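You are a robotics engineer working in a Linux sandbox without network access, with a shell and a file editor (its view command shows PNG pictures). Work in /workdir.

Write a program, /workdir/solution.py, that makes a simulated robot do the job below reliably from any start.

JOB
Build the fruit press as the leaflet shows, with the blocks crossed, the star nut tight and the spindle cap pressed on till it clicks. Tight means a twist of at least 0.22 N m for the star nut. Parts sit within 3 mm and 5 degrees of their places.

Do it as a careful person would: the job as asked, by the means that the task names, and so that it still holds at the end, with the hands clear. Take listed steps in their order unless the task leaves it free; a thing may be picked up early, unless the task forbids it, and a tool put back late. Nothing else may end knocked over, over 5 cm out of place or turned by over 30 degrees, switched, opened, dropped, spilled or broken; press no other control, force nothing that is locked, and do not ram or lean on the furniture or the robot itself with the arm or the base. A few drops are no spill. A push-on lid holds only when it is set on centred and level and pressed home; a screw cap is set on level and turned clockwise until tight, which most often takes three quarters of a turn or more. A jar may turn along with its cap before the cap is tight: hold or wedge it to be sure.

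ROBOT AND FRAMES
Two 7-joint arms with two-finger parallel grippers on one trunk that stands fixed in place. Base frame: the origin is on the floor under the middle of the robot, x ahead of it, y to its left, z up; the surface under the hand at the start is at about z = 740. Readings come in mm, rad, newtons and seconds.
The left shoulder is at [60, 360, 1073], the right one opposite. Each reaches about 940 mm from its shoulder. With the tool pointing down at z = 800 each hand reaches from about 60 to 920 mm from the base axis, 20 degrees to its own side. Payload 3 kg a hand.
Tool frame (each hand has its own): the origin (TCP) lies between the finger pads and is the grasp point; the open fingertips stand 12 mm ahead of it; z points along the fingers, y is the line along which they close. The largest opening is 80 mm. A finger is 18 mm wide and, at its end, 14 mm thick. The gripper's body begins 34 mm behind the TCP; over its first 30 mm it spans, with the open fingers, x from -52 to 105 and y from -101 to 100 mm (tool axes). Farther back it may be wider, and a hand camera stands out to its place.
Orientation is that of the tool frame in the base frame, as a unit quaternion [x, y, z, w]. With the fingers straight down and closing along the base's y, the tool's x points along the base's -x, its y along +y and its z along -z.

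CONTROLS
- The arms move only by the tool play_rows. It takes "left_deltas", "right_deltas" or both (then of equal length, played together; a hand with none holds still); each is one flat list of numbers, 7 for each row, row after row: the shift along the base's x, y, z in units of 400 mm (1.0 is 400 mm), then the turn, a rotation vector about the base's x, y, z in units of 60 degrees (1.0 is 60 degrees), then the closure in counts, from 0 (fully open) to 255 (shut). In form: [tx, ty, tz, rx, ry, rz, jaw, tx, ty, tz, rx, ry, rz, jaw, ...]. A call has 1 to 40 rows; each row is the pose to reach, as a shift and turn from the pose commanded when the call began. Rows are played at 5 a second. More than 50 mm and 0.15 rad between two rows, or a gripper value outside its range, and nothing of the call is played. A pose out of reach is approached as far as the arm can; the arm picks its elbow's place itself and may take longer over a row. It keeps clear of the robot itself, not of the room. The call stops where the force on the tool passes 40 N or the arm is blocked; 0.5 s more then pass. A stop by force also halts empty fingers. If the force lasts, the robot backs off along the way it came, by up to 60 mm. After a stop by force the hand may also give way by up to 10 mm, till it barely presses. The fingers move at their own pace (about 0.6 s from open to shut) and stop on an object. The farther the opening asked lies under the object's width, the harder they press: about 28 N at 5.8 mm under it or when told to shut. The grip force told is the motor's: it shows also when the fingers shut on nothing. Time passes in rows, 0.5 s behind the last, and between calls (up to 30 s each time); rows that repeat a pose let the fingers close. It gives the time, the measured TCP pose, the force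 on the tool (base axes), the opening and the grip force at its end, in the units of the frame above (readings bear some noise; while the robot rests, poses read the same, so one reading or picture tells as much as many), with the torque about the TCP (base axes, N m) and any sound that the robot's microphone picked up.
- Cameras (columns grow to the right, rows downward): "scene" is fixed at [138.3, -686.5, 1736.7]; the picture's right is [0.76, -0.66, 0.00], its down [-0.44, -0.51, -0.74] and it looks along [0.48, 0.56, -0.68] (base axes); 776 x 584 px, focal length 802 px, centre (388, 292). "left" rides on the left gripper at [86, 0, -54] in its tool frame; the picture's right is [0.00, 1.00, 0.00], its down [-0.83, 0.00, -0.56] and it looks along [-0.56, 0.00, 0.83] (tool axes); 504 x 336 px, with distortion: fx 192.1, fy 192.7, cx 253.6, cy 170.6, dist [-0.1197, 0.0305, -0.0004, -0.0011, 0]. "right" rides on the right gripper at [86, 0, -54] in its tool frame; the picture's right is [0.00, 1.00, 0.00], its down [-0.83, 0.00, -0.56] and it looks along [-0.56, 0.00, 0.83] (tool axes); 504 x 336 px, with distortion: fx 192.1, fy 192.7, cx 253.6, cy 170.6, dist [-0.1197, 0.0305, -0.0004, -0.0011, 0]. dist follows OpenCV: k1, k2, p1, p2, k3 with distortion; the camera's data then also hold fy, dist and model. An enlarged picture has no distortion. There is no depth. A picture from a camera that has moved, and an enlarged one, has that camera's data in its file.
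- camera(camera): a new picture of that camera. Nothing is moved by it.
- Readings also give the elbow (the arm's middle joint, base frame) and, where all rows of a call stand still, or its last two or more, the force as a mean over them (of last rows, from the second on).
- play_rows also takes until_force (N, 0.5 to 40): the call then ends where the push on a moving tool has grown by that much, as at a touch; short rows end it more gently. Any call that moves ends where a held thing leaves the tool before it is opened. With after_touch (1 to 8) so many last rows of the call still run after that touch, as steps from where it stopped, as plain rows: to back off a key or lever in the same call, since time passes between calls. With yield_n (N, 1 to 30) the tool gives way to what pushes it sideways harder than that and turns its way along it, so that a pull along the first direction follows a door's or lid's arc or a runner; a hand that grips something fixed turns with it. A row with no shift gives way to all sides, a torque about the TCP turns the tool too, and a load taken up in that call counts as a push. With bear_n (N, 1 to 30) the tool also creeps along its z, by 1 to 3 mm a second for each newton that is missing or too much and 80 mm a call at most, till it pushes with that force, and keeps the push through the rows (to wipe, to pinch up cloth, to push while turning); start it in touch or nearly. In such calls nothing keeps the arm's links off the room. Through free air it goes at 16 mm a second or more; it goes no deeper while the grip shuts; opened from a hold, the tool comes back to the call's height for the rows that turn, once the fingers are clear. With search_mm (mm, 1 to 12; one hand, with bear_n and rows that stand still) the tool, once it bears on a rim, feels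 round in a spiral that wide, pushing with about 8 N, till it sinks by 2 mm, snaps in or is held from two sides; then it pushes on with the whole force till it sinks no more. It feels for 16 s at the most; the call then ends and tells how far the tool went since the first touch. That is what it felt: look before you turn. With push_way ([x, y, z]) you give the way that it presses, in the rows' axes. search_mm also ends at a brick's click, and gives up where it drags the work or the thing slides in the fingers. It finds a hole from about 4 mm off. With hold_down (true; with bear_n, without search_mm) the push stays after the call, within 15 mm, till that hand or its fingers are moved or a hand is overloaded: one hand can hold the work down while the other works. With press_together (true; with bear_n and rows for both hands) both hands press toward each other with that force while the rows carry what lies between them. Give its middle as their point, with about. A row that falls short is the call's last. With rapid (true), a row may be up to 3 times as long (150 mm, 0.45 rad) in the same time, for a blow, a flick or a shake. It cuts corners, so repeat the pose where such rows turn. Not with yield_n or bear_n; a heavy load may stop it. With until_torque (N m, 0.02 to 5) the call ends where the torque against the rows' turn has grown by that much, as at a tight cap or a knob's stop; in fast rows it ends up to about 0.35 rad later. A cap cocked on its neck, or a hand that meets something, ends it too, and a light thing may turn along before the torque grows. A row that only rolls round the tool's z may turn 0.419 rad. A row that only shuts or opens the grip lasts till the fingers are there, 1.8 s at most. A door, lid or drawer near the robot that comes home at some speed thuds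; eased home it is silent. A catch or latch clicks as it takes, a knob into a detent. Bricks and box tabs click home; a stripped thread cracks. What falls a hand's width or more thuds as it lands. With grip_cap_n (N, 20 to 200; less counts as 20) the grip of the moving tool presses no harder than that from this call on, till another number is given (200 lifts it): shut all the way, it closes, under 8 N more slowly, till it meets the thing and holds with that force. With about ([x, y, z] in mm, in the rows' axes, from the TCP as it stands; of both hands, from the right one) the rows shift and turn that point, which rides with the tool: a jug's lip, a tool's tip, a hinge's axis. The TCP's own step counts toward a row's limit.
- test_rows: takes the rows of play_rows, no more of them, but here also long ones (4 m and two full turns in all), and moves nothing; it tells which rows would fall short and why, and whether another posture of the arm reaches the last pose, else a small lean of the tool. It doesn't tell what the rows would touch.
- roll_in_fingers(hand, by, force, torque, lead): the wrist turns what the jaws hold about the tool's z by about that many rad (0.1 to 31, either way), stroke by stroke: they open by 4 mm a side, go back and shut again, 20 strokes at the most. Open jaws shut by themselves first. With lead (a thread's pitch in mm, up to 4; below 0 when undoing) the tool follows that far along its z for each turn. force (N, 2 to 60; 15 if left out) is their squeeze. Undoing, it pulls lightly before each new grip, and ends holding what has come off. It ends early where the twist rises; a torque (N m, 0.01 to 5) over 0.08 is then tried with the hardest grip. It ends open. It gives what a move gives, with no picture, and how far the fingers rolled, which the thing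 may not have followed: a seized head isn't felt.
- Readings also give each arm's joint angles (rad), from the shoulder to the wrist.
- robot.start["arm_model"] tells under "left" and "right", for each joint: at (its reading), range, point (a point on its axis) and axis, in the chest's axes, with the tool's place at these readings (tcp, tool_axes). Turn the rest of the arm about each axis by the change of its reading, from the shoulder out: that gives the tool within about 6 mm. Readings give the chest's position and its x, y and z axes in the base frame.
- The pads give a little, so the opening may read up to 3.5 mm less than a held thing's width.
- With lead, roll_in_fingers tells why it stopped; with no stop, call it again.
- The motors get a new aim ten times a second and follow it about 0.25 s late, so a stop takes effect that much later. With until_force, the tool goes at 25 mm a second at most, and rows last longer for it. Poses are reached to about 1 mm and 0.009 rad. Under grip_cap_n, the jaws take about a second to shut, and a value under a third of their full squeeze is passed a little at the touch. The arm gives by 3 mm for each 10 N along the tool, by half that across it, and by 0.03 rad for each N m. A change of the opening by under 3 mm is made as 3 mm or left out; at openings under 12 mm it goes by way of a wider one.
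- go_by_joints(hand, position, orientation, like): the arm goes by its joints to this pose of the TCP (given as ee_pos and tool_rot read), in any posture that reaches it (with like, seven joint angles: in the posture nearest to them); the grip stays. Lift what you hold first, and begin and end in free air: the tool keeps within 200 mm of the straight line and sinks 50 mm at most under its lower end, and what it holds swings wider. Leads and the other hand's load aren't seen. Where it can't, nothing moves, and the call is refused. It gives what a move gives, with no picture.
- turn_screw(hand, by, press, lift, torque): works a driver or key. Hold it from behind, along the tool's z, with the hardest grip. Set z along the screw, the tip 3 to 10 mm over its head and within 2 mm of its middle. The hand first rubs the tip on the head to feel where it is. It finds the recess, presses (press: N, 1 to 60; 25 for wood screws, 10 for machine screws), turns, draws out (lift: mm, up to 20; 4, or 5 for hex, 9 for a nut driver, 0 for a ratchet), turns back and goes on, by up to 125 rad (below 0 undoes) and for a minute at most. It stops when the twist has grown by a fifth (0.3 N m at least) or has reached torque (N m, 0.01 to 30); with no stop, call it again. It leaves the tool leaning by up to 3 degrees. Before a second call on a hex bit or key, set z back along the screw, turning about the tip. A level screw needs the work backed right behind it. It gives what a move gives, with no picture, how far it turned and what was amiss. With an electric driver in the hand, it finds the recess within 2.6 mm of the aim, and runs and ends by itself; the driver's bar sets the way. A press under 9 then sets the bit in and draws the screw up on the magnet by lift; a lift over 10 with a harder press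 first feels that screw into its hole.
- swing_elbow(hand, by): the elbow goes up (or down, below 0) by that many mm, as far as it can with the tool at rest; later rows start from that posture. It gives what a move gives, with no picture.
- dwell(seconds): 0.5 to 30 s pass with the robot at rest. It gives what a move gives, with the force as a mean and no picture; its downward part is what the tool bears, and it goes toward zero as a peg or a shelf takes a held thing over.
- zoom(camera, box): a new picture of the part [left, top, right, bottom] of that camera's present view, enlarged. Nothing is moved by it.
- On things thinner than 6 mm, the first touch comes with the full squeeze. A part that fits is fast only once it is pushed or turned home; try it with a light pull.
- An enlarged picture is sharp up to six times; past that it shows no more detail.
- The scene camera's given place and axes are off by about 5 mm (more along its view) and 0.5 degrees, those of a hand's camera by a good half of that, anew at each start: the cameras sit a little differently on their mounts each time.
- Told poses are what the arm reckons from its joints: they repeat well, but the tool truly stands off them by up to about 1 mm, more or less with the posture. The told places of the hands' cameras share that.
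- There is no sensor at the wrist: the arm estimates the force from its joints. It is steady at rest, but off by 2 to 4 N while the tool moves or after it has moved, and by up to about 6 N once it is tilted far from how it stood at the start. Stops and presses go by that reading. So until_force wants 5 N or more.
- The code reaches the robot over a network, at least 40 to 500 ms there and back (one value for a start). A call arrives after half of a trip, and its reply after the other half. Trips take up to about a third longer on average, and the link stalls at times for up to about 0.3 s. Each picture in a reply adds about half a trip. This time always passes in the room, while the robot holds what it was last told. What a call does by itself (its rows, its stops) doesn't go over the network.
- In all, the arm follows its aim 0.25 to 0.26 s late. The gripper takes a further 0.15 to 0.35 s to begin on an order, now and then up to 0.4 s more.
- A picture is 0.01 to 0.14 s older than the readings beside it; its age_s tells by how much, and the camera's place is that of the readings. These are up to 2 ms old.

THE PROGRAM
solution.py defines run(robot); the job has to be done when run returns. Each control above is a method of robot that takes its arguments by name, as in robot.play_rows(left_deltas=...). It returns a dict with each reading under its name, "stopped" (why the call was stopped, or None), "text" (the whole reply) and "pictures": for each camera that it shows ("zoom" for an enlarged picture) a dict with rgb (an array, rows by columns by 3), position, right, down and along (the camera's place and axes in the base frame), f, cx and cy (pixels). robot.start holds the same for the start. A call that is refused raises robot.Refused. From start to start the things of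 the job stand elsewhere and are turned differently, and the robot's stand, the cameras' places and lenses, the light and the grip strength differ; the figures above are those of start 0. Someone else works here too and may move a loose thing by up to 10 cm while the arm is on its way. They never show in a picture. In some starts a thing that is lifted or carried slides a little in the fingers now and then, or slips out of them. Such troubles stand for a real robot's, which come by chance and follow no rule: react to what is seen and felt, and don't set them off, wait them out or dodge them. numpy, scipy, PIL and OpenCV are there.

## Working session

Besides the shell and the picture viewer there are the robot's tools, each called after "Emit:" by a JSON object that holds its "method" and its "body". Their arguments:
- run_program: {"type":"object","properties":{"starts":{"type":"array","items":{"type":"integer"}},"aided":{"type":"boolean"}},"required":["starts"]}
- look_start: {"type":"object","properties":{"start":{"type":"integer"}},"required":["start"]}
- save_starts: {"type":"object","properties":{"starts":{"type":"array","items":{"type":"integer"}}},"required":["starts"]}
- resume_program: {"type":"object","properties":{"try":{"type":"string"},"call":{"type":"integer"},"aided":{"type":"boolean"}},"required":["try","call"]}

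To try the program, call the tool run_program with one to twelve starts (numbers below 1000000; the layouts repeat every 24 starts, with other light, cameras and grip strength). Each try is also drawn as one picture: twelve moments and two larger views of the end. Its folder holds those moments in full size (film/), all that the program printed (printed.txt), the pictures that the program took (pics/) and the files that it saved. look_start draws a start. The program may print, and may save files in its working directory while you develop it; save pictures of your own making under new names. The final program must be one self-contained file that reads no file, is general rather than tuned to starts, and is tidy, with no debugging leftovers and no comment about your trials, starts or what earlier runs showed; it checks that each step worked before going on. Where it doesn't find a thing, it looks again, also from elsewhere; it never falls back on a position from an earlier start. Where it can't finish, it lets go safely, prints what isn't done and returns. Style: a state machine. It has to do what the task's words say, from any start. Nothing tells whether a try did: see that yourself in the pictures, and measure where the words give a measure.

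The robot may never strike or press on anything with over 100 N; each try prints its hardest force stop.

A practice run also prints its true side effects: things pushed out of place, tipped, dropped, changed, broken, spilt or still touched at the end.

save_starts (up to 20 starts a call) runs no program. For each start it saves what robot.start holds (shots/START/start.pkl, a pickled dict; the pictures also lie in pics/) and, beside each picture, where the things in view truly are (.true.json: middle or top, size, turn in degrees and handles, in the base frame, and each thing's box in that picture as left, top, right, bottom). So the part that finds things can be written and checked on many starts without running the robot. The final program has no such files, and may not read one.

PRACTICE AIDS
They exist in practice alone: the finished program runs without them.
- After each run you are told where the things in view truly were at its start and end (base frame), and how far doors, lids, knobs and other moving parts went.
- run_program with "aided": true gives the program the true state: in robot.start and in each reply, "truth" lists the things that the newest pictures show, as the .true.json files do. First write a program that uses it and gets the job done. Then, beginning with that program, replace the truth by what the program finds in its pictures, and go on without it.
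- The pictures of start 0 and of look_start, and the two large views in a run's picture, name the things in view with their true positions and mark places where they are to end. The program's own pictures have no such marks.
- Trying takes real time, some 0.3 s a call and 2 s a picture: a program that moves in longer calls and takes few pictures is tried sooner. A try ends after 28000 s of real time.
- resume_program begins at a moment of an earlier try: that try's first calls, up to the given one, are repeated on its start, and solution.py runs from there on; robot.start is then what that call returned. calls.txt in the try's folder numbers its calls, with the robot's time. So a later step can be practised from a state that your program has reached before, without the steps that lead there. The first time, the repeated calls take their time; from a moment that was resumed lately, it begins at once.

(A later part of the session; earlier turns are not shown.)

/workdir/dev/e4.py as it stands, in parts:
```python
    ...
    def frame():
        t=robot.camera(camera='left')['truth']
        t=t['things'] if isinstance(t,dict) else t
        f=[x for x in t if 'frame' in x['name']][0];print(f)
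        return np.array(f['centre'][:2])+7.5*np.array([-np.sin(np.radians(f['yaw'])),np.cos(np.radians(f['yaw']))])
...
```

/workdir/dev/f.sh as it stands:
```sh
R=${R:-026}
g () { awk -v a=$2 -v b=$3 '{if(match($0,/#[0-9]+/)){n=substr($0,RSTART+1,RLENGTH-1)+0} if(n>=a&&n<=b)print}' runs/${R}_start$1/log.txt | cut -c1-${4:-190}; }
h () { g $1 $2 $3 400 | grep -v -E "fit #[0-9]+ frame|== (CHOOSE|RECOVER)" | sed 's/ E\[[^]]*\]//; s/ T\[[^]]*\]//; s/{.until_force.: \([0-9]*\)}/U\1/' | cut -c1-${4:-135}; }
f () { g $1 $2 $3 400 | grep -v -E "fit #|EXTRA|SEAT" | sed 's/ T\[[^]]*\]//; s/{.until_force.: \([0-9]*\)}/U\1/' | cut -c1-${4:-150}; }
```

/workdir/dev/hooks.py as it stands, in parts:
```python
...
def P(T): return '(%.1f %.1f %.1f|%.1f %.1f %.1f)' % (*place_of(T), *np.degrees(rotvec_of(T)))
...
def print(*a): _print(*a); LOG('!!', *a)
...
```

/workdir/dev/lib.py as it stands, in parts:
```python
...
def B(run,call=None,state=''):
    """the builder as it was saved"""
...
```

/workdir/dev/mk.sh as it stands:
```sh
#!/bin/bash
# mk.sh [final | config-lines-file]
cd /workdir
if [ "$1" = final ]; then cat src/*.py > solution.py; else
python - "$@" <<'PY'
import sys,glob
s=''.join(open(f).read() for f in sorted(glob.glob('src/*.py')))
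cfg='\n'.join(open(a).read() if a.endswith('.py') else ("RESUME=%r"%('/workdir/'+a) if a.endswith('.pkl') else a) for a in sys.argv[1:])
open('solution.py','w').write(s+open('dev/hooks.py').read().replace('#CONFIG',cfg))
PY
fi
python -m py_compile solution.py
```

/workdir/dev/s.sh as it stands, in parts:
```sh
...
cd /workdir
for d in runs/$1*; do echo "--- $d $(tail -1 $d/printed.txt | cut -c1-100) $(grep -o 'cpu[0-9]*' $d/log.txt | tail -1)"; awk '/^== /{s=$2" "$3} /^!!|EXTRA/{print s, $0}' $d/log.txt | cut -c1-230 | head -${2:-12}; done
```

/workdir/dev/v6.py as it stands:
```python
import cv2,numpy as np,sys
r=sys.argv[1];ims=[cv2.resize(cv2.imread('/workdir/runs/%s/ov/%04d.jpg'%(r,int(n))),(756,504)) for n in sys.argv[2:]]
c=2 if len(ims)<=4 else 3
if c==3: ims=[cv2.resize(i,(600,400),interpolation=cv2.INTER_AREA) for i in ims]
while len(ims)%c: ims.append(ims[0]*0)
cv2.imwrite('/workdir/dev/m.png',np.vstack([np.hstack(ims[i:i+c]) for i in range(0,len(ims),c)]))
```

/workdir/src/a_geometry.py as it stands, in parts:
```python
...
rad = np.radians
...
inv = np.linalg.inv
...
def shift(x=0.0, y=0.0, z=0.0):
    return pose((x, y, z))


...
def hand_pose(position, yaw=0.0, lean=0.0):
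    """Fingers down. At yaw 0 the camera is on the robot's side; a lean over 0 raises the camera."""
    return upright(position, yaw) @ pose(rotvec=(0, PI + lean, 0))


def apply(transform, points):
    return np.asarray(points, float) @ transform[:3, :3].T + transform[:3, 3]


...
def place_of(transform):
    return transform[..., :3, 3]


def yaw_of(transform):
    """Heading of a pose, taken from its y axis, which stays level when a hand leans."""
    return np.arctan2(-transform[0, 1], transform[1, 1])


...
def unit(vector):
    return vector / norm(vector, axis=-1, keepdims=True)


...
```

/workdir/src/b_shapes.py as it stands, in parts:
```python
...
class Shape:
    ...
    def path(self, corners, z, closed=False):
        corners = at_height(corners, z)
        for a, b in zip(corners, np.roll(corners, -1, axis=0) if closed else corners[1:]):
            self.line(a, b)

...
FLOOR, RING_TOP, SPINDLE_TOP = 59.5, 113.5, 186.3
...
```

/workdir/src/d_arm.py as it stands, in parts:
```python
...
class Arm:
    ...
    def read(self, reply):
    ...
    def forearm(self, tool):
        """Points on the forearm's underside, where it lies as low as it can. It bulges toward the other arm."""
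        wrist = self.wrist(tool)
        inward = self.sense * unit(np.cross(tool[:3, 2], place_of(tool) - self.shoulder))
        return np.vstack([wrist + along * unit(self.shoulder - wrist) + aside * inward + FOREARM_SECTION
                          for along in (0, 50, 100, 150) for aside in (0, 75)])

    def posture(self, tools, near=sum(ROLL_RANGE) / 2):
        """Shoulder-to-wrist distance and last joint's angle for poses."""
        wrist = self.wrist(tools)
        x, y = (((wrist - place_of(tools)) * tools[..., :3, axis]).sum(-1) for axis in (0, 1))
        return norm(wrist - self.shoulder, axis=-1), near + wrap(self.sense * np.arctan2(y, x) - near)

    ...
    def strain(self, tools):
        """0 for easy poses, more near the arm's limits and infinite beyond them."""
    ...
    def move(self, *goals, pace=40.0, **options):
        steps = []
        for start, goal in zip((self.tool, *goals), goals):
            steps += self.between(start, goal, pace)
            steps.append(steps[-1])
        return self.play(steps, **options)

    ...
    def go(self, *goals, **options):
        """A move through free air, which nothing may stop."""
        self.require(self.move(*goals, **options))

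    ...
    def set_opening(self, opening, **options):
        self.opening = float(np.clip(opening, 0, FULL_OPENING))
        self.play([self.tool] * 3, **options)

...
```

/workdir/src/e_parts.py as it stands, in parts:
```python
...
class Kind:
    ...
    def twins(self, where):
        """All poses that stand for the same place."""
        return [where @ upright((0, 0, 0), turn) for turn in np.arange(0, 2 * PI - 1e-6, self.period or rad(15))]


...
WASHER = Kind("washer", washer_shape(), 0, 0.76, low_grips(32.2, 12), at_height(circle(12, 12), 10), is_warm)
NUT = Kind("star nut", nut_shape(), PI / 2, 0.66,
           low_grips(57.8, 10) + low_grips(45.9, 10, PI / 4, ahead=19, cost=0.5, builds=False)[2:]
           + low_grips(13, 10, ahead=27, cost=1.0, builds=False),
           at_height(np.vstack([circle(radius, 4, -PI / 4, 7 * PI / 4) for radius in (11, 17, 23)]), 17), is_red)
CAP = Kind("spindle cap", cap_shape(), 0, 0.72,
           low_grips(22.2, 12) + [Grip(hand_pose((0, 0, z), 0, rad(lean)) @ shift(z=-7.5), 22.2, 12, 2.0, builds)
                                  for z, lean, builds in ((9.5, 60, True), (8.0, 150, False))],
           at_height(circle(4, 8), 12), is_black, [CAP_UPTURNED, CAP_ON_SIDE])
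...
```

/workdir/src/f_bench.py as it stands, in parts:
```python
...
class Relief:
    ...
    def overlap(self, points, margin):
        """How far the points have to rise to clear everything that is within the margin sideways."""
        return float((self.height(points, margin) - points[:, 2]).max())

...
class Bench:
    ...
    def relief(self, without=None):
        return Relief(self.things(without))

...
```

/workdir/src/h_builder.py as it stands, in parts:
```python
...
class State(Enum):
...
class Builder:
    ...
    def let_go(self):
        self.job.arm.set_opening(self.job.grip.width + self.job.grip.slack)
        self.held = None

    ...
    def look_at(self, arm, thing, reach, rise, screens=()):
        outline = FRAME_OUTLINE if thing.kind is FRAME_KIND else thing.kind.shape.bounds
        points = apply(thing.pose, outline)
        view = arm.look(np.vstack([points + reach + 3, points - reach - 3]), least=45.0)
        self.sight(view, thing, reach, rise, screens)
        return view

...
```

```bash
cd /workdir; R=027; . dev/f.sh; grep -E "^== |^!!" runs/027_start21/log.txt | grep -v -E "CHOOSE|RECOVER"| head -34 | sed 's/cpu[0-9]*//g' | cut -c1-150; h 21 31 52 150
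```

```text
== SURVEY #0 t0 
== CALIBRATE #19 t47 
== PICK #34 t89  star nut left grip 2 (564.7 166.0 742.0|-0.0 -0.0 -149.8) -> (640.0 260.0 750.0|-0.0 -0.0 -120.0) cost 0.5
== SET_DOWN #47 t119 
== PICK #55 t130  washer left grip 1 (718.8 169.3 742.0|-0.0 -0.0 -75.0) -> (640.0 340.0 750.0|0.0 0.0 -30.0) cost 1.2
!! pick: the fingers met something over the washer
== EXAMINE #64 t147 
== PICK #74 t162  washer left grip 1 (719.7 168.7 740.0|-0.2 -0.0 -62.9) -> (640.0 340.0 750.0|0.0 0.0 -30.0) cost 1.7
!! pick: the left arm stopped on its way: stopped in row 4 (left hand): the force on the tool passed its limit at 40 N (the readings are from after th
== PICK #79 t176  washer left grip 1 (719.3 169.2 740.7|-0.2 -0.0 -62.9) -> (640.0 340.0 750.0|0.0 0.0 -30.0) cost 1.7
!! pick: the fingers met something over the washer
== SURVEY #86 t186 
== EXAMINE #101 t212 
== PICK #110 t225  washer left grip 1 (719.8 168.5 740.8|-0.2 -0.1 -81.4) -> (660.0 360.0 750.0|0.0 0.0 -15.0) cost 1.7
!! pick: the fingers met something over the washer
== SURVEY #119 t242 
== EXAMINE #133 t266 
== PICK #142 t280  washer left grip 1 (719.9 168.6 740.4|-0.1 0.1 -78.6) -> (660.0 360.0 750.0|0.0 0.0 -15.0) cost 1.7
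!! pick: the fingers met something over the washer
== SURVEY #150 t296 
== EXAMINE #164 t320 
== PICK #173 t334  washer left grip 1 (719.9 168.8 740.5|0.2 -0.1 -81.1) -> (660.0 360.0 750.0|0.0 0.0 -15.0) cost 1.7
!! pick: the fingers met something over the washer
== SURVEY #181 t350 
== EXAMINE #197 t376 
== PICK #206 t389  frame left grip 2 (758.9 48.9 740.1|0.0 -0.0 -88.4) -> (627.5 59.6 740.1|0.0 -0.0 -88.4) cost 1.2
== SLIDE #216 t409 
!! slide: the left arm stopped on its way: stopped in row 8 (left hand): the force on the tool passed its limit at 40 N (the readings are from after t
== PICK #221 t418  frame left grip 2 (752.4 50.4 740.3|0.0 -0.0 -88.3) -> (627.5 59.6 740.3|0.0 -0.0 -88.3) cost 1.2
== SLIDE #229 t431 
!! slide: the left arm stopped on its way: stopped in row 9 (left hand): the force on the tool passed its limit at 40 N (the readings are from after t
== PICK #234 t440  frame left grip 2 (741.7 53.4 740.4|0.0 -0.0 -87.8) -> (627.5 59.6 740.4|0.0 -0.0 -87.8) cost 1.2
== SLIDE #242 t453 
== CALIBRATE #249 t473 
  #31 t84 l rows 9  -> [713.4, 65.9, 984.4] F[0.2, -0.9, 0.1] w79.9 g0  
  #33 t89 l rows 9  -> [758.1, 44.4, 993.4] F[-1.6, -0.3, -0.8] w79.9 g0  
   mount (1.0 -1.6 -5.1|-0.2 -0.3 -0.2) frame (758.9 48.9 740.1|0.0 -0.0 -88.4)
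== PICK #34 t89 cpu43 star nut left grip 2 (564.7 166.0 742.0|-0.0 -0.0 -149.8) -> (640.0 260.0 750.0|-0.0 -0.0 -120.0) cost 0.5
  #35 t95 l rows 8  -> [704.3, 78.6, 969.7] F[0.3, 0.3, -0.5] w68.1 g0  
  #36 t97 l rows 7  -> [657.5, 107.5, 947.2] F[-0.3, -0.5, -1.1] w68.1 g0  
  #37 t99 l rows 7  -> [611.1, 137.1, 926.9] F[0.3, -0.7, -1.1] w68.1 g0  
  #38 t101 l rows 7  -> [565.3, 167.0, 905.8] F[-1.0, 0.3, -0.2] w68.1 g0  
  #39 t103 l rows 4  -> [564.5, 166.1, 816.3] F[0.4, 0.0, -0.7] w68.1 g0  
    fit #40 star 0.33/227 (564.8 166.9 741.7|-0.0 -0.0 -149.5)
    fit #40 star 0.81/238 (564.0 167.6 740.6|0.0 -0.0 -150.1)
    fit #40 star 0.82/238 (564.0 167.6 740.6|-0.0 0.0 -150.0)
  #41 t112 l rows 3  -> [563.5, 167.6, 777.5] F[-0.6, 0.1, -0.2] w68.1 g0  
    fit #42 star 0.75/227 (564.3 168.0 741.3|-0.0 -0.0 -150.1)
    fit #42 star 0.76/228 (564.3 168.0 741.3|-0.0 -0.0 -150.1)
  #43 t113 l rows 2  -> [564.4, 168.6, 777.7] F[-0.4, -0.3, -0.5] w68.1 g0  
  #44 t115 l rows 7 U8 -> [564.2, 168.6, 757.4] F[-1.4, 0.5, 0.1] w68.1 g0  
    fit #45 star 0.72/238 (564.4 167.8 741.7|-0.0 -0.0 -150.1)
  #46 t117 l rows 3  -> [564.3, 168.6, 757.6] F[-1.3, 0.2, 0.1] w57.7 g41  
  #47 t119 l rows 5  -> [564.4, 168.6, 782.9] F[0.3, -0.8, -2.3] w57.7 g41  
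== SET_DOWN #47 t119 cpu51
  #48 t120 l rows 2  -> [564.7, 168.6, 801.0] F[-0.3, -0.5, -2.9] w57.7 g41  
  #49 t122 l rows 6  -> [639.6, 260.5, 801.1] F[0.2, -0.3, -2.0] w57.7 g42  
  #50 t123 l rows 2  -> [640.1, 261.3, 797.8] F[0.0, -0.6, -1.7] w57.7 g41  
    fit #51 star 0.75/220 (639.8 260.3 781.6|-0.0 -0.2 -120.1) d [-0.2 -0.1  0.1] [-0.2 -0.3  0.1]
    fit #51 star 0.74/220 (639.8 260.3 781.5|-0.1 -0.2 -120.1) d [-0.2 -0.1  0.1] [-0.2 -0.4  0.1]
    fit #51 star 0.75/220 (639.8 260.3 781.6|-0.0 -0.2 -120.1) d [-0.2 -0.1  0.1] [-0.2 -0.3  0.1]
    fit #51 star 0.73/225 (639.8 260.2 781.5|-0.1 -0.2 -120.1) d [-0.2 -0.1  0. ] [-0.2 -0.4  0.1]
    fit #51 star 0.60/218 (640.0 260.5 781.6|1.5 0.9 -120.2) d [-0.   0.2  0.1] [-0.3  1.2 -0.1]
  #52 t127 l rows 23 U6 -> [639.8, 260.4, 767.8] F[-0.3, 0.4, 0.0] w57.7 g41 row 17 (left hand): the force on the tool changed by as muc 
```

```bash
cd /workdir; R=027; . dev/f.sh; f 21 56 79 190;  f 21 210 246 190; python dev/v6.py 027_start21 60 62 215 221 2>&1; ls runs/027_start21/ov | awk -F. '$2=="jpg" && ($1<80 && $1>55 || $1>206 && $1<250){printf $1" "}'
```

```text
  #56 t136 l rows 2  -> [640.1, 260.4, 821.9] F[0.0, 0.0, -1.5] w44.8 g0 E[ 276  303 1311]  
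  #57 t138 l rows 8  -> [718.1, 169.4, 822.6] F[-1.2, 0.5, 0.1] w44.8 g0 E[ 323  285 1251]  
  #58 t139 l rows 2  -> [719.1, 169.2, 816.1] F[-0.7, 0.3, 0.1] w44.8 g0 E[ 325  284 1249]  
  #60 t141 l rows 4  -> [719.7, 168.9, 770.6] F[-1.2, -0.6, 6.6] w44.8 g0 E[ 340  281 1222]  
  #62 t142 l rows 2  -> [719.2, 169.0, 770.7] F[-1.4, -1.2, 6.2] w44.8 g0 E[ 340  281 1222]  
  #63 t143 l rows 5 U8 -> [718.5, 169.9, 770.6] F[-0.2, 0.1, 1.5] w44.8 g0 E[ 340  282 1223] row 3 (left hand): the force on the tool changed by as much 
!! pick: the fingers met something over the washer
== RECOVER #63 t143 cpu55
  #64 t147 l rows 17  -> [718.8, 170.3, 1009.9] F[-0.1, -0.3, 0.2] w44.8 g0 E[ 272  302 1315]  
== CHOOSE #64 t147 cpu56
== EXAMINE #64 t147 cpu56
  #65 t150 l rows 7  -> [740.8, 164.3, 994.6] F[0.3, -0.9, -0.1] w44.8 g0 E[ 292  305 1296]  
  #66 t152 l rows 7  -> [761.5, 156.8, 980.7] F[0.0, -0.1, -0.8] w44.8 g0 E[ 305  314 1284]  
  #67 t154 l rows 6  -> [780.0, 152.4, 968.4] F[-0.8, -0.3, -1.1] w44.8 g0 E[ 318  327 1270]  
  #69 t156 l rows 7  -> [762.6, 192.5, 968.2] F[-0.1, -1.6, 0.3] w44.8 g0 E[ 299  320 1291]  
  #70 t158 l rows 6  -> [747.0, 227.2, 968.1] F[0.6, -0.3, -0.1] w44.8 g0 E[ 290  315 1300]  
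  #72 t160 l rows 8  -> [702.5, 206.9, 967.9] F[-0.5, -0.2, 0.1] w44.8 g0 E[ 273  299 1313]  
  #73 t162 l rows 8  -> [658.0, 188.1, 967.6] F[-0.2, -0.6, 0.6] w44.8 g0 E[ 249  293 1331]  
   examined (719.7 168.7 740.0|-0.2 -0.0 -47.9)
== CHOOSE #74 t162 cpu59
== PICK #74 t162 cpu60 washer left grip 1 (719.7 168.7 740.0|-0.2 -0.0 -62.9) -> (640.0 340.0 750.0|0.0 0.0 -30.0) cost 1.7
  #75 t168 l rows 8  -> [720.2, 168.7, 824.5] F[-0.6, -1.2, -0.3] w44.8 g0 E[ 323  284 1251]  
  #76 t169 l rows 2  -> [719.9, 169.4, 813.6] F[-0.3, -0.3, 0.1] w44.8 g0 E[ 326  284 1246]  
  #78 t172 l rows 4  -> [719.8, 170.1, 770.9] F[-1.6, -0.7, 1.4] w44.8 g0 E[ 340  282 1221] row 4 (left hand): the force on the tool passed its limit a 
!! pick: the left arm stopped on its way: stopped in row 4 (left hand): the force on the tool passed its limit at 40 N (the readings are from after the stop); the commanded pose is now the m
== RECOVER #78 t172 cpu60
  #79 t176 l rows 17  -> [719.4, 169.9, 1010.2] F[-1.1, -0.4, 0.1] w44.8 g0 E[ 272  302 1315]  
== CHOOSE #79 t176 cpu60
== PICK #79 t176 cpu61 washer left grip 1 (719.3 169.2 740.7|-0.2 -0.0 -62.9) -> (640.0 340.0 750.0|0.0 0.0 -30.0) cost 1.7
  #211 t402 l rows 2  -> [704.6, 63.0, 908.1] F[-1.5, 0.1, -1.4] w25.5 g0 E[ 256  132 1200]  
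  #213 t406 l rows 17 U8 -> [704.9, 62.4, 847.2] F[-1.3, -0.2, 0.0] w25.5 g0 E[ 267  127 1169]  
  #215 t408 l rows 2  -> [703.8, 62.5, 848.9] F[-1.5, 0.2, -1.2] w25.5 g0 E[ 267  127 1173]  
  #216 t409 l rows 3  -> [704.2, 62.4, 848.9] F[0.3, -0.3, -1.1] w13.3 g41 E[ 266  127 1173]  
== SLIDE #216 t409 cpu89
  #217 t411 l rows 40  -> [697.0, 64.4, 849.1] F[-1.8, -2.0, -1.5] w13.3 g41 E[ 262  127 1180] row 8 (left hand): the force on the tool passed its limit a 
  #218 t413 l rows 3  -> [697.0, 64.4, 849.1] F[-1.9, -1.2, -1.5] w25.2 g0 E[ 262  127 1180]  
  #219 t415 l rows 8  -> [697.0, 64.8, 949.3] F[-1.4, -0.8, -0.3] w25.2 g0 E[ 247  141 1227]  
!! slide: the left arm stopped on its way: stopped in row 8 (left hand): the force on the tool passed its limit at 40 N (the readings are from after the stop); the commanded pose is now the 
== RECOVER #220 t415 cpu90
  #221 t418 l rows 6  -> [696.9, 64.2, 1010.7] F[-0.9, -0.5, -1.2] w25.2 g0 E[ 239  148 1245]  
== CHOOSE #221 t418 cpu90
== PICK #221 t418 cpu90 frame left grip 2 (752.4 50.4 740.3|0.0 -0.0 -88.3) -> (627.5 59.6 740.3|0.0 -0.0 -88.3) cost 1.2
  #222 t420 l rows 4  -> [697.8, 65.3, 907.5] F[-2.8, -0.8, -1.4] w25.2 g0 E[ 254  136 1209]  
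  #223 t421 l rows 2  -> [697.8, 65.2, 907.7] F[-2.7, -0.9, -1.4] w25.2 g0 E[ 254  136 1209]  
  #225 t425 l rows 2  -> [697.4, 64.4, 907.8] F[-3.0, 0.0, -1.2] w25.2 g0 E[ 254  135 1209]  
  #227 t429 l rows 17 U8 -> [697.3, 64.7, 847.7] F[-1.1, -0.8, -0.4] w25.2 g0 E[ 263  127 1179]  
  #229 t431 l rows 3  -> [697.4, 64.6, 847.8] F[-0.7, -1.0, -0.4] w13.3 g40 E[ 263  127 1179]  
== SLIDE #229 t431 cpu93
  #230 t434 l rows 40  -> [686.5, 67.4, 848.5] F[-1.9, -2.1, -0.4] w13.3 g41 E[ 256  127 1190] row 9 (left hand): the force on the tool passed its limit a 
  #231 t435 l rows 3  -> [686.5, 67.4, 848.5] F[-0.8, -1.4, -0.5] w25.2 g0 E[ 256  127 1190]  
  #232 t437 l rows 8  -> [686.0, 67.1, 948.7] F[-1.6, -0.3, -0.7] w25.2 g0 E[ 240  143 1237]  
!! slide: the left arm stopped on its way: stopped in row 9 (left hand): the force on the tool passed its limit at 40 N (the readings are from after the stop); the commanded pose is now the 
== RECOVER #233 t437 cpu95
  #234 t440 l rows 6  -> [686.1, 67.4, 1010.3] F[-1.9, 0.1, -1.5] w25.2 g0 E[ 232  150 1255]  
== CHOOSE #234 t440 cpu95
== PICK #234 t440 cpu95 frame left grip 2 (741.7 53.4 740.4|0.0 -0.0 -87.8) -> (627.5 59.6 740.4|0.0 -0.0 -87.8) cost 1.2
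  #235 t442 l rows 4  -> [687.1, 67.2, 908.0] F[-2.3, -1.1, -0.5] w25.2 g0 E[ 248  137 1219]  
  #236 t443 l rows 2  -> [687.1, 67.2, 908.3] F[-2.3, -1.2, -0.5] w25.2 g0 E[ 248  137 1219]  
  #238 t446 l rows 2  -> [686.2, 67.8, 907.3] F[-2.1, -1.0, 0.0] w25.2 g0 E[ 248  137 1220]  
  #240 t451 l rows 16 U8 -> [686.3, 67.2, 848.1] F[-1.4, -1.1, 0.1] w25.2 g0 E[ 257  127 1189]  
  #242 t453 l rows 3  -> [686.4, 67.3, 848.2] F[-1.0, -0.6, 0.4] w13.3 g41 E[ 256  127 1190]  
== SLIDE #242 t453 cpu98
  #243 t461 l rows 37  -> [574.0, 75.7, 851.7] F[-6.7, 7.5, 7.8] w13.3 g41 E[ 191  129 1264]  
  #244 t463 l rows 3  -> [574.0, 75.7, 851.7] F[-1.0, -0.1, -0.5] w25.2 g0 E[ 191  130 1264]  
  #245 t465 l rows 8  -> [573.6, 73.4, 949.1] F[-2.2, -0.1, -0.6] w25.2 g0 E[ 172  164 1309]  
== CHOOSE #246 t465 cpu99
[ WARN:0@0.007] global loadsave.cpp:275 findDecoder imread_('/workdir/runs/027_start21/ov/0060.jpg'): can't open/read file: check file path/integrity
Traceback (most recent call last):
  File "/workdir/dev/v6.py", line 2, in <module>
    r=sys.argv[1];ims=[cv2.resize(cv2.imread('/workdir/runs/%s/ov/%04d.jpg'%(r,int(n))),(756,504)) for n in sys.argv[2:]]
                       ~~~~~~~~~~^^^^^^^^^^^^^^^^^^^^^^^^^^^^^^^^^^^^^^^^^^^^^^^^^^^^^^^^^^^^^^^^^
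cv2.error: OpenCV(4.12.0) /io/opencv/modules/imgproc/src/resize.cpp:4208: error: (-215:Assertion failed) !ssize.empty() in function 'resize'

0059 0061 0068 0071 0074 0077 0210 0212 0214 0220 0224 0226 0228 0233 0237 0239 0241 0246 
```

```bash
cd /workdir; python dev/v6.py 027_start21 59 61 210 220; grep -n "def palm_shape" -A26 src/b_shapes.py; grep -n "FEET" src/b_shapes.py
```

```text
237:def palm_shape():
238-    """The gripper's body from the side: its x and y are the tool's x and z."""
239-    shape = Shape()
240-    flank = np.array([(17, -34), (20, -48), (25, -85), (27, -108)])
241-    shape.fill([*flank, *(flank[::-1] * (-1, 1))], -101, 101)
242-    shape.fill(rectangle(-52, -20, -83, -46), -17, 17)
243-    return shape
244-
245-
246-def bracket_shape():
247-    """The hand camera on its bracket and the wrist, in the palm's axes."""
248-    shape = Shape()
249-    shape.fill([(75, -62), (96, -50), (110, -70), (90, -84)], -22, 22)
250-    shape.fill([(25, -93), (82, -70), (88, -84), (25, -108)], -15, 15)
251-    shape.fill(rectangle(-45, 45, -260, -110), -40, 40)
252-    return shape
253-
254-
255-def finger_shape():
256-    """A finger: its x leads away from the pad's face, its y is the tool's z."""
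257-    shape = Shape()
258-    shape.fill([(0, 12), (14.5, 12), (26.5, -23), (26.5, -34), (0, -34)], -9.3, 9.3)
259-    return shape
260-
261-
262-FRAME, RACK, LOADED_RACK = frame_shape(), rack_shape(), rack_shape(loaded=True)
263-PALM, BRACKET, FINGER = palm_shape(), bracket_shape(), finger_shape()
120:FEET = np.array([turned((FOOT_RADIUS, 0), rad(angle)) for angle in (90, 210, 330)])
144:    for foot in FEET:
```

View /workdir/dev/m.png

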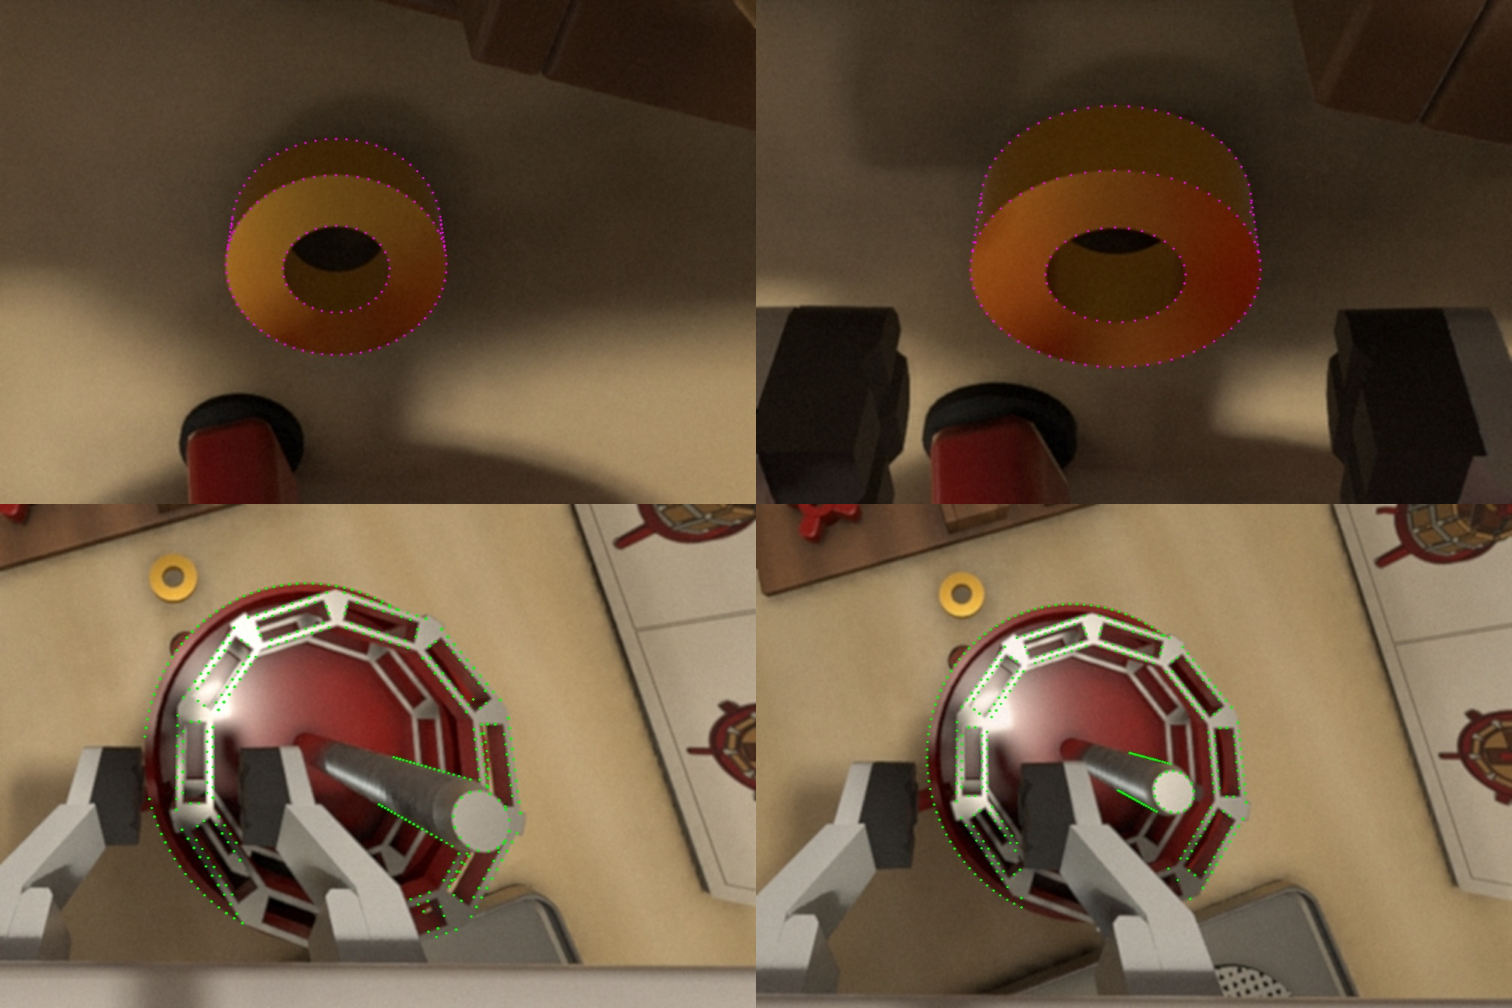

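```bash
cd /workdir; sed -n 100,150p src/b_shapes.py; ls runs/027_start21/st | sed -n 30,60p | tr '\n' ' '; cat > dev/x6.py <<'E'
def choose(self):
    arm=self.arms['left'];fr=self.bench.frame;rb=self.robot
    # slide forces
    job=self.job;way=unit(place_of(job.target-fr.pose)*(1,1,0));cl=255.0
    def step(d):
        r=rb.play_rows(left_deltas=[*(np.array(d)/400),0,0,0,cl]*3);arm.read(r);print('step',np.round(d,1),place_of(arm.told),r['left_contact_force'],r['left_ft_torque'],(r['stopped'] or '')[:40])
    for _ in range(4): step((0,0,1.75))
    for _ in range(8): step(2.5*way)
    for _ in range(3): step((0,0,1.75))
    for _ in range(5): step(2.5*way)
    for _ in range(2): step((0,0,1.75))
    for _ in range(4): step(2.5*way)
    for _ in range(5): step((0,0,-3))
    step(-1.5*way)
    self.let_go();fr.pose=shift(*40*way)@fr.pose
    arm.go(shift(z=100)@arm.tool,pace=15.0);self.look_at(arm,fr,25,2);print(P(fr.pose))
    top=apply(fr.pose,(0,0,SPINDLE_TOP));arm.set_opening(0)
    for lean,xs,ys in ((30,(-40,-50,-60,-70,-80,-95,-110),(0,)),(30,(-40,-55,-70,-85),(30,60,-30)),(0,(-30,-40,-50,-58),(0,)),(-15,(45,65,85,105,120),(0,)),(-15,(60,100),(25,33,42))):
        for y in ys:
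            for x in xs:
                T=hand_pose((0,0,0),rad(150),rad(lean));fl=hand_pose((0,0,0),rad(150),0)
                T=shift(*(top-apply(fl,(x,y,0))))@T
                arm.go(shift(z=35)@T)
                s=arm.move(shift(z=-55)@T,pace=4.0,until_force=6)
                print('probe',lean,x,y,'touch' if s else 'free',apply(inv(arm.tool),top),arm.force)
                arm.go(shift(z=35)@T,pace=20.0)
    return State.DONE
Builder.slide=choose
E
dev/mk.sh runs/027_start21/st/0216_slide.pkl dev/x6.py
```

```text
        return hidden

    def skin(self, gap=6.0):
        """Points all over the pieces."""
        points = []
        for corners, foot, top in self.pieces:
            rim = np.vstack([np.linspace(a, b, int(norm(b - a) / gap) + 1, endpoint=False)
                             for a, b in zip(corners, np.roll(corners, -1, axis=0))])
            points += [at_height(rim, z) for z in np.linspace(foot, top, int((top - foot) / gap) + 2)]
        return np.vstack(points)

    @property
    def bounds(self):
        """The eight corners of the box round the shape."""
        corners = np.vstack([at_height(corners, z) for corners, *heights in self.pieces for z in heights])
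        return np.array(np.meshgrid(*np.c_[corners.min(0), corners.max(0)])).reshape(3, -1).T


FLOOR, RING_TOP, SPINDLE_TOP = 59.5, 113.5, 186.3
LOWER_RING_TOP, SLOT_RADIUS, PAN_RADIUS, FOOT_RADIUS = 69.3, 56.67, 80.75, 85.0
FEET = np.array([turned((FOOT_RADIUS, 0), rad(angle)) for angle in (90, 210, 330)])
SPOUT = np.array([(0, -reach, 55) for reach in (90, 95, 100, 105)])


def frame_shape():
    """The frame; its spout points along -y."""
    shape, slant = Shape(gap=4.0), np.tan(PI / 10)
    inner, near, far, outer, half = 49.83, 52.17, 61.16, 63.45, 14.6
    for angle in np.arange(10) * PI / 5:
        def side(radius):
            return turned([(radius, -radius * slant), (radius, radius * slant)], angle)
        slot = turned(rectangle(near, far, -half, half), angle)
        shape.path(slot, RING_TOP, closed=True)
        shape.path(side(inner), RING_TOP)
        shape.path(side(outer), RING_TOP)
        for foot, top in ((RING_TOP - 10, RING_TOP), (FLOOR, LOWER_RING_TOP)):
            shape.fill([*side(inner), *side(near)[::-1]], foot, top)
            shape.fill([*side(far), *side(outer)[::-1]], foot, top)
            shape.fill([slot[3], slot[2], *turned(slot[[1, 0]], PI / 5)], foot, top)
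    for angle in -PI / 2 + np.arange(5) * 2 * PI / 5:
        shape.fill(turned(rectangle(62, 67.9, -3.9, 3.9), angle), FLOOR, RING_TOP)
    shape.arc(PAN_RADIUS, 75)
    shape.fill(circle(PAN_RADIUS, 20), 50, FLOOR)
    shape.fill(rectangle(-6, 6, -110, -75), 40, 60)
    for foot in FEET:
        shape.fill(foot + circle(11, 8), 0, 20)
    shape.fill(circle(6.9, 12), FLOOR, SPINDLE_TOP - 1.5)
    shape.barrels.append((7.05, SPINDLE_TOP - 40, SPINDLE_TOP - 3))
    shape.gap = 2.0
    shape.arc(5.5, SPINDLE_TOP)
    return shape
0150_survey.pkl 0162_choose.pkl 0164_examine.pkl 0173_choose.pkl 0173_pick.pkl 0180_recover.pkl 0181_survey.pkl 0195_choose.pkl 0197_examine.pkl 0206_choose.pkl 0206_pick.pkl 0216_slide.pkl 0220_recover.pkl 0221_choose.pkl 0221_pick.pkl 0229_slide.pkl 0233_recover.pkl 0234_choose.pkl 0234_pick.pkl 0242_slide.pkl 0246_choose.pkl 0249_calibrate.pkl 0265_choose.pkl 0265_pick.pkl 0276_insert.pkl 0286_verify.pkl 0289_choose.pkl 0289_pick.pkl 0300_insert.pkl 0312_verify.pkl 0315_choose.pkl 
```

Emit:
{"method": "resume_program", "body": {"try": "027_start21", "call": 216}}

```text
start 21: the program ran to its end; ended at 726 s after 138 calls; force stops 1, the hardest at 40 N; side effects: none; picture: runs/028_start21/film.png
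truly, at the start (base frame, mm): fruit press frame middle [753.0, 50.0, 833.0], turned -89.0 degrees; press stave middle [820.0, 440.0, 790.0], turned 0.0 degrees; press stave middle [820.0, 390.0, 790.0], turned 0.0 degrees; press stave middle [820.0, 340.0, 790.0], turned 0.0 degrees; press stave middle [820.0, 290.0, 790.0], turned 0.0 degrees; press stave middle [820.0, 240.0, 790.0], turned 0.0 degrees; press stave middle [745.0, 440.0, 790.0], turned 0.0 degrees; press stave middle [745.0, 390.0, 790.0], turned 0.0 degrees; press stave middle [745.0, 340.0, 790.0], turned 0.0 degrees; press stave middle [745.0, 290.0, 790.0], turned 0.0 degrees; press stave middle [745.0, 240.0, 790.0], turned 0.0 degrees; drain plate middle [804.0, -152.0, 753.0], turned -87.0 degrees; half plate middle [838.0, -277.0, 767.0], turned -87.0 degrees; press block middle [704.0, -156.0, 753.0], turned -87.0 degrees; half plate middle [759.0, -281.0, 767.0], turned -87.0 degrees; press block middle [639.0, -159.0, 753.0], turned -87.0 degrees
truly, at the end (base frame, mm): fruit press frame middle [710.0, 56.0, 833.0], turned -88.0 degrees; press stave middle [820.0, 440.0, 790.0], turned 0.0 degrees; press stave middle [820.0, 390.0, 790.0], turned 0.0 degrees; press stave middle [820.0, 340.0, 790.0], turned 0.0 degrees; press stave middle [820.0, 290.0, 790.0], turned 0.0 degrees; press stave middle [820.0, 240.0, 790.0], turned 0.0 degrees; press stave middle [745.0, 440.0, 790.0], turned 0.0 degrees; press stave middle [745.0, 390.0, 790.0], turned 0.0 degrees; press stave middle [745.0, 340.0, 790.0], turned 0.0 degrees; press stave middle [745.0, 290.0, 790.0], turned 0.0 degrees; press stave middle [745.0, 240.0, 790.0], turned 0.0 degrees; drain plate middle [804.0,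 -152.0, 753.0], turned -87.0 degrees; half plate middle [838.0, -277.0, 767.0], turned -87.0 degrees; press block middle [704.0, -156.0, 753.0], turned -87.0 degrees; half plate middle [759.0, -281.0, 767.0], turned -87.0 degrees; press block middle [639.0, -159.0, 753.0], turned -87.0 degrees
h [-44.16  -0.39 -43.06] [-0.5 -0.7 -0.4]
probe 30 -70 0 touch [-53.94  -0.06 -47.53] [ 0.1 -2.1 -0.7]
probe 30 -80 0 touch [-55.48   0.64 -64.81] [ 0.9 -1.6  0.2]
probe 30 -95 0 free [-53.66  -0.62 -95.84] [-1.  -1.1  0.8]
probe 30 -110 0 free [ -67.36    0.01 -102.36] [-0.2 -0.5 -0.4]
probe 30 -40 30 touch [-21.72  30.08 -43.96] [-0.7  0.1  0.1]
probe 30 -55 30 touch [-21.87  30.21 -73.98] [-0.9 -1.7  0.2]
probe 30 -70 30 free [-33.17  30.36 -82.13] [-0.9 -1.1 -0.2]
probe 30 -85 30 free [-46.24  30.53 -89.99] [-0.4 -1.7  0.7]
probe 30 -40 60 touch [-21.87  59.01 -44.07] [-0.1 -0.4  1. ]
probe 30 -55 60 touch [-22.02  59.56 -73.32] [-0.8 -1.6  0.3]
probe 30 -70 60 free [-32.95  60.28 -83.05] [ 0.3 -1.5 -0.4]
probe 30 -85 60 free [-45.24  59.89 -90.61] [-0.4 -2.4  0.6]
probe 30 -40 -30 touch [-21.58 -30.32 -43.31] [ 0.9 -2.3  0.2]
probe 30 -55 -30 touch [-21.69 -29.56 -74.73] [-0.5 -0.6 -0.1]
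probe 30 -70 -30 free [-34.29 -29.34 -82.42] [-0.1 -1.6  1.1]
probe 30 -85 -30 free [-46.72 -30.84 -89.79] [-0.9 -1.3 -0.3]
probe 0 -30 0 touch [-30.34   0.57 -46.25] [-0.8 -0.2  0.8]
probe 0 -40 0 touch [-39.93  -0.36 -46.17] [-0.7 -0.1  0.1]
probe 0 -50 0 touch [-50.03   0.26 -46.29] [-0.5  0.4 -0.7]
probe 0 -58 0 free [-57.84  -0.55 -55.92] [-0.4 -0.6 -0.2]
probe -15 45 0 free [ 28.18  -0.87 -65.31] [ 0.2 -0.2  0.3]
probe -15 65 0 free [ 48.03   0.17 -69.7 ] [-0.9 -0.6 -0.1]
probe -15 85 0 touch [ 71.39   0.53 -62.26] [0.3 0.2 0.7]
probe -15 105 0 touch [ 95.35  -0.41 -49.73] [0.  0.  0.4]
probe -15 120 0 touch [107.91   0.46 -60.96] [-0.7 -0.7 -0.5]
probe -15 60 25 free [ 43.26  25.31 -67.79] [-0.1  0.7 -0.5]
probe -15 100 25 free [ 81.87  25.16 -78.61] [-0.6  0.3  0.1]
probe -15 60 33 free [ 43.29  32.79 -68.47] [ 0.5 -0.5  1.4]
probe -15 100 33 free [ 81.91  32.68 -78.31] [-1.   0.1  0.6]
probe -15 60 42 free [ 43.33  42.16 -68.88] [-0.4  0.6 -0.1]
probe -15 100 42 free [ 82.29  41.64 -78.72] [-0.4  0.2  0.5]
Not done: a drain plate is not in place; a half plate is not in place; a half plate is not in place; a stave is not in place; a stave is not in place; a stave is not in place; a stave is not in place; a stave is not in place; a stave is not in place; a stave is not in place; a stave is not in place; a stave is not in place; a stave is not in place; a block is not in place; a block is not in place; a washer is not in place; a star nut is not in place; a spindle cap is not in place; the star nut is not tight; the cap has not clicked
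built 0 calls 354 t 725.9
```

```bash
cd /workdir; head -34 runs/028_start21/printed.txt | cut -c1-150
```

```text
step [0.  0.  1.8] [703.9  62.2 848.8] [4.0, -3.2, -5.9] [0.27, -0.08, -0.13] 
step [0.  0.  1.8] [703.7  62.2 848.8] [4.3, -3.2, -10.3] [0.04, -0.41, -0.39] 
step [0.  0.  1.8] [703.6  62.2 848.8] [1.9, -1.6, -12.1] [-0.17, -0.5, -0.41] 
step [0.  0.  1.8] [703.4  62.5 848.9] [1.5, -2.2, -15.3] [0.09, -0.43, -0.55] 
step [-2.5  0.2 -0. ] [700.6  63.8 849. ] [1.1, -2.0, -16.4] [0.05, -0.29, -0.34] 
step [-2.5  0.2 -0. ] [698.6  64.6 849.9] [1.0, -2.1, -16.5] [0.1, -0.2, -0.28] 
step [-2.5  0.2 -0. ] [696.3  65.  850.8] [1.0, -1.5, -17.9] [0.16, -0.13, -0.26] 
step [-2.5  0.2 -0. ] [694.2  64.9 851. ] [1.3, -1.7, -18.6] [0.21, 0.03, -0.16] 
step [-2.5  0.2 -0. ] [691.6  65.2 850.9] [0.4, -1.8, -19.9] [0.26, -0.16, -0.21] 
step [-2.5  0.2 -0. ] [689.3  65.4 851.2] [0.0, -0.8, -19.3] [0.25, 0.08, -0.22] 
step [-2.5  0.2 -0. ] [687.3  65.3 851.6] [0.2, -0.8, -18.0] [0.26, 0.03, -0.16] 
step [-2.5  0.2 -0. ] [684.3  65.8 851.8] [0.3, -1.7, -19.6] [0.33, 0.1, -0.15] 
step [0.  0.  1.8] [683.7  66.1 853.1] [-1.7, -2.2, -19.3] [0.36, 0.16, -0.19] 
step [0.  0.  1.8] [684.6  66.3 854.8] [-0.5, -2.4, -21.7] [0.34, 0.15, -0.33] 
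step [0.  0.  1.8] [684.4  65.7 856.6] [-0.6, -1.4, -21.5] [0.31, 0.09, -0.23] 
step [-2.5  0.2 -0. ] [682.4  65.8 856.8] [0.7, -1.3, -21.0] [0.32, 0.01, -0.2] 
step [-2.5  0.2 -0. ] [679.4  66.7 857. ] [0.2, -1.5, -20.2] [0.34, 0.05, -0.21] 
step [-2.5  0.2 -0. ] [676.8  66.5 857. ] [1.7, -0.9, -20.6] [0.35, 0.16, -0.08] 
step [-2.5  0.2 -0. ] [674.7  66.7 856.8] [1.6, -0.5, -20.9] [0.37, 0.2, -0.08] 
step [-2.5  0.2 -0. ] [671.7  67.2 856.8] [1.9, -0.9, -19.9] [0.37, 0.13, -0.02] 
step [0.  0.  1.8] [672.1  67.3 858.1] [0.1, -1.1, -20.2] [0.33, 0.26, -0.09] 
step [0.  0.  1.8] [672.1  66.7 860. ] [1.6, -0.8, -21.1] [0.28, 0.21, -0.14] 
step [-2.5  0.2 -0. ] [669.4  66.7 860.6] [1.5, -0.4, -20.4] [0.26, 0.14, -0.08] 
step [-2.5  0.2 -0. ] [666.9  67.6 860.4] [0.8, -1.6, -19.9] [0.27, 0.05, -0.14] 
step [-2.5  0.2 -0. ] [664.6  67.8 860.3] [1.1, -1.9, -20.2] [0.41, 0.13, 0.0] 
step [-2.5  0.2 -0. ] [662.3  68.1 860.3] [0.5, -1.0, -20.0] [0.39, 0.06, -0.03] 
step [ 0  0 -3] [660.9  67.7 858.6] [-3.5, -0.1, -16.2] [0.37, -0.02, 0.02] 
step [ 0  0 -3] [659.7  66.8 857.4] [-9.3, 1.2, -10.5] [0.29, 0.01, 0.12] 
step [ 0  0 -3] [659.9  67.  854.3] [-8.8, 0.8, -11.1] [0.15, 0.02, 0.04] 
step [ 0  0 -3] [659.5  67.4 853.5] [-10.7, 3.4, -5.4] [0.07, -0.06, 0.08] 
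step [ 0  0 -3] [659.2  67.9 853. ] [-14.6, 6.1, 0.7] [0.01, -0.03, 0.1] 
step [ 1.5 -0.1  0. ] [662.1  67.5 851.6] [-11.1, 5.0, -2.3] [-0.17, 0.04, 0.1] 
(716.5 54.6 740.3|0.0 -0.0 -88.0)
probe 30 -40 0 touch [-21.42   0.04 -44.13] [-0.2 -1.1  0.6]
```

```bash
cd /workdir; export OMP_NUM_THREADS=1 OPENBLAS_NUM_THREADS=1; cat > dev/p3.py <<'E'
exec(open('/workdir/dev/lib.py').read())
for run,call,kind in (('027_start12/',None,NUT),('027_start13/',None,WASHER),('027_start22/',None,WASHER),('027_start18/',717,CAP)):
    if call:
        fs=sorted(glob.glob('/workdir/runs/'+run+'st/*_choose.pkl'));call=[int(os.path.basename(f)[:4]) for f in fs if int(os.path.basename(f)[:4])>=call][0]
    b=B(run,call,'choose');bench=b.bench;th=[t for t in bench.loose if t.kind is kind]
    if not th: th=[t for t in bench.vanished if t.kind is kind][-1:]
    th=th[0];rel=bench.relief(without=th);arm=b.arms['left'];print(run,P(th.pose),'rack',P(bench.rack.pose),'frame',P(bench.frame.pose))
    for i,g in enumerate(kind.grips):
        rows=[]
        for tw in kind.twins(th.pose):
            T=tw@g.tool;s=max(arm.strain(T),arm.strain(shift(z=60)@T))
            rows.append((round(float(np.degrees(yaw_of(T)))),round(float(arm.posture(T)[0])),round(float(s),1),round(rel.overlap(apply(tw,g.skin),0),1),round(rel.overlap(arm.forearm(T),0))))
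        rows.sort(key=lambda r:(r[2],r[1]));print(' ',i,rows[:4])
E
python dev/p3.py 2>&1 | cut -c1-170
```

```text
027_start12/ (537.1 186.9 742.0 y33.1) rack (758.7 236.5 750.0 y-1.0) frame (619.2 -50.5 740.4 y-105.6)
  0 [(-57, 388, 0.0, 6.1, -123), (33, 400, 0.0, 6.1, -103), (-147, 491, 0.0, 6.1, -172), (123, 507, 1.6, 6.1, -161)]
  1 [(33, 434, 0.0, 6.0, -162), (-147, 434, 0.0, 6.0, -162), (-57, 434, 0.0, 6.0, -162), (123, 434, 2.4, 6.0, -162)]
  2 [(-147, 410, 0.0, 6.1, -129), (33, 466, 0.0, 6.1, -173), (-57, 475, 0.0, 6.1, -166), (123, 402, inf, 6.1, -141)]
  3 [(-147, 398, 0.0, 6.1, -95), (33, 499, 0.0, 6.1, -170), (-57, 516, 0.0, 6.1, -158), (123, 385, 3.0, 6.1, -117)]
  4 [(-147, 394, 0.0, 6.2, -64), (33, 532, 0.0, 6.2, -148), (-57, 556, 0.0, 6.2, -140), (123, 378, 0.8, 6.2, -98)]
  5 [(168, 377, 0.0, -3.9, -131), (78, 430, 0.0, 6.1, -158), (-102, 448, 0.0, 6.1, -146), (-12, 503, 0.0, 6.1, -180)]
  6 [(78, 435, 0.0, 6.1, -149), (-102, 464, 0.0, 6.1, -126), (-12, 552, 0.0, 6.1, -172), (168, 359, 0.9, -3.9, -92)]
  7 [(78, 445, 0.0, 6.2, -134), (-102, 483, 0.0, 6.2, -101), (-12, 599, 0.0, 6.2, -163), (168, 358, inf, -3.8, -46)]
  8 [(-57, 407, 0.0, 6.1, -121), (33, 414, 0.0, 6.1, -102), (-147, 473, 0.0, -3.9, -171), (123, 484, 1.8, -3.9, -160)]
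  9 [(-147, 419, 0.0, -4.0, -162), (33, 450, 0.0, 6.0, -162), (-57, 455, 0.0, 6.0, -162), (123, 413, 2.8, -4.0, -162)]
  10 [(-147, 397, 0.0, -3.9, -130), (33, 483, 0.0, 6.1, -173), (-57, 497, 0.0, 6.1, -166), (123, 383, inf, -3.9, -141)]
  11 [(-147, 386, 0.0, -3.9, -97), (33, 518, 0.0, 6.1, -161), (-57, 539, 0.0, 6.1, -159), (123, 367, 2.4, -3.9, -119)]
  12 [(-147, 383, 0.0, -3.8, -67), (33, 552, 0.0, 6.2, -149), (-57, 580, 0.0, 6.2, -88), (123, 360, 0.4, -3.8, -101)]
027_start13/ (939.9 407.1 742.0 y-0.0) rack (785.2 295.2 750.0 y-0.0) frame (635.1 24.8 740.7 y-88.6)
  0 [(0, 733, inf, 6.6, -78), (15, 734, inf, 6.6, -71), (-15, 736, inf, 6.6, -81), (30, 740, inf, 6.6, -67)]
  1 [(0, 801, inf, -4.0, -132), (15, 801, inf, -4.0, -132), (30, 801, inf, -4.0, -132), (45, 801, inf, -4.0, -132)]
  2 [(180, 756, inf, -3.9, -104), (-165, 757, inf, -3.9, -100), (165, 758, inf, -3.9, -106), (-150, 760, inf, -3.9, -98)]
  3 [(180, 728, inf, -3.9, -70), (-165, 729, inf, -3.9, -61), (165, 731, inf, -3.9, -73), (-150, 735, inf, -3.9, -57)]
  4 [(180, 714, inf, -3.8, -31), (-165, 715, inf, -3.8, -17), (165, 716, inf, -3.8, -39), (-150, 720, inf, -3.8, -13)]
027_start22/ (893.0 151.9 742.0 y0.0) rack (781.8 338.3 750.0 y0.1) frame (642.2 63.2 740.4 y-79.3)
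  0 [(-15, 711, 1.0, -3.9, 20), (0, 713, inf, -3.9, 29), (-30, 714, inf, 6.6, -5), (15, 719, inf, -3.9, 43)]
  1 [(0, 779, inf, -4.0, -42), (15, 779, inf, -4.0, -42), (30, 779, inf, -4.0, -42), (45, 779, inf, -4.0, -42)]
  2 [(165, 734, inf, -3.9, -12), (150, 735, inf, -3.9, -23), (-180, 735, inf, -3.9, 1), (-165, 739, inf, -3.9, 4)]
  3 [(165, 706, 0.9, -3.9, 27), (-180, 708, 0.9, -3.9, 50), (150, 708, 1.2, -3.9, 1), (-165, 714, inf, -3.9, 54)]
  4 [(165, 692, 0.5, -3.8, 78), (-180, 694, 0.5, -3.8, 95), (-165, 700, 0.7, -3.8, 108), (150, 694, 1.5, -3.8, 37)]
027_start18/ (675.8 520.0 742.0 y-0.0) rack (783.5 386.8 750.0 y0.1) frame (632.2 64.5 740.5 y-91.7)
  0 [(15, 498, 0.0, 6.1, -108), (0, 499, 0.0, 6.1, -111), (30, 500, 0.0, 6.1, -99), (45, 505, 0.0, 6.1, -97)]
  1 [(0, 559, 0.0, 6.0, -152), (15, 559, 0.0, 6.0, -152), (30, 559, 0.0, 6.0, -152), (45, 559, 0.0, 6.0, -152)]
  2 [(-165, 517, 0.0, 6.1, -134), (180, 518, 0.0, 6.1, -131), (-150, 518, 0.0, 6.1, -129), (-135, 523, 0.0, 6.1, -117)]
  3 [(-165, 493, 0.0, 6.1, -99), (-150, 495, 0.0, 6.1, -89), (-135, 501, 0.0, 6.1, -87), (-120, 512, 0.0, 6.1, -90)]
  4 [(-135, 491, 0.0, 6.2, -45), (-120, 503, 0.0, 6.2, -54), (135, 522, 0.0, 6.2, -112), (-105, 523, 0.0, 6.2, -65)]
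  5 [(75, 697, 0.9, 8.8, -105), (-45, 699, 0.9, 36.8, -25), (90, 653, 1.0, 6.8, -97), (-60, 656, 1.0, 36.8, -31)]
  6 [(-165, 649, inf, 254.2, 191), (180, 652, inf, 254.2, 192), (-150, 652, inf, 254.2, 201), (165, 662, inf, 246.0, 195)]
```

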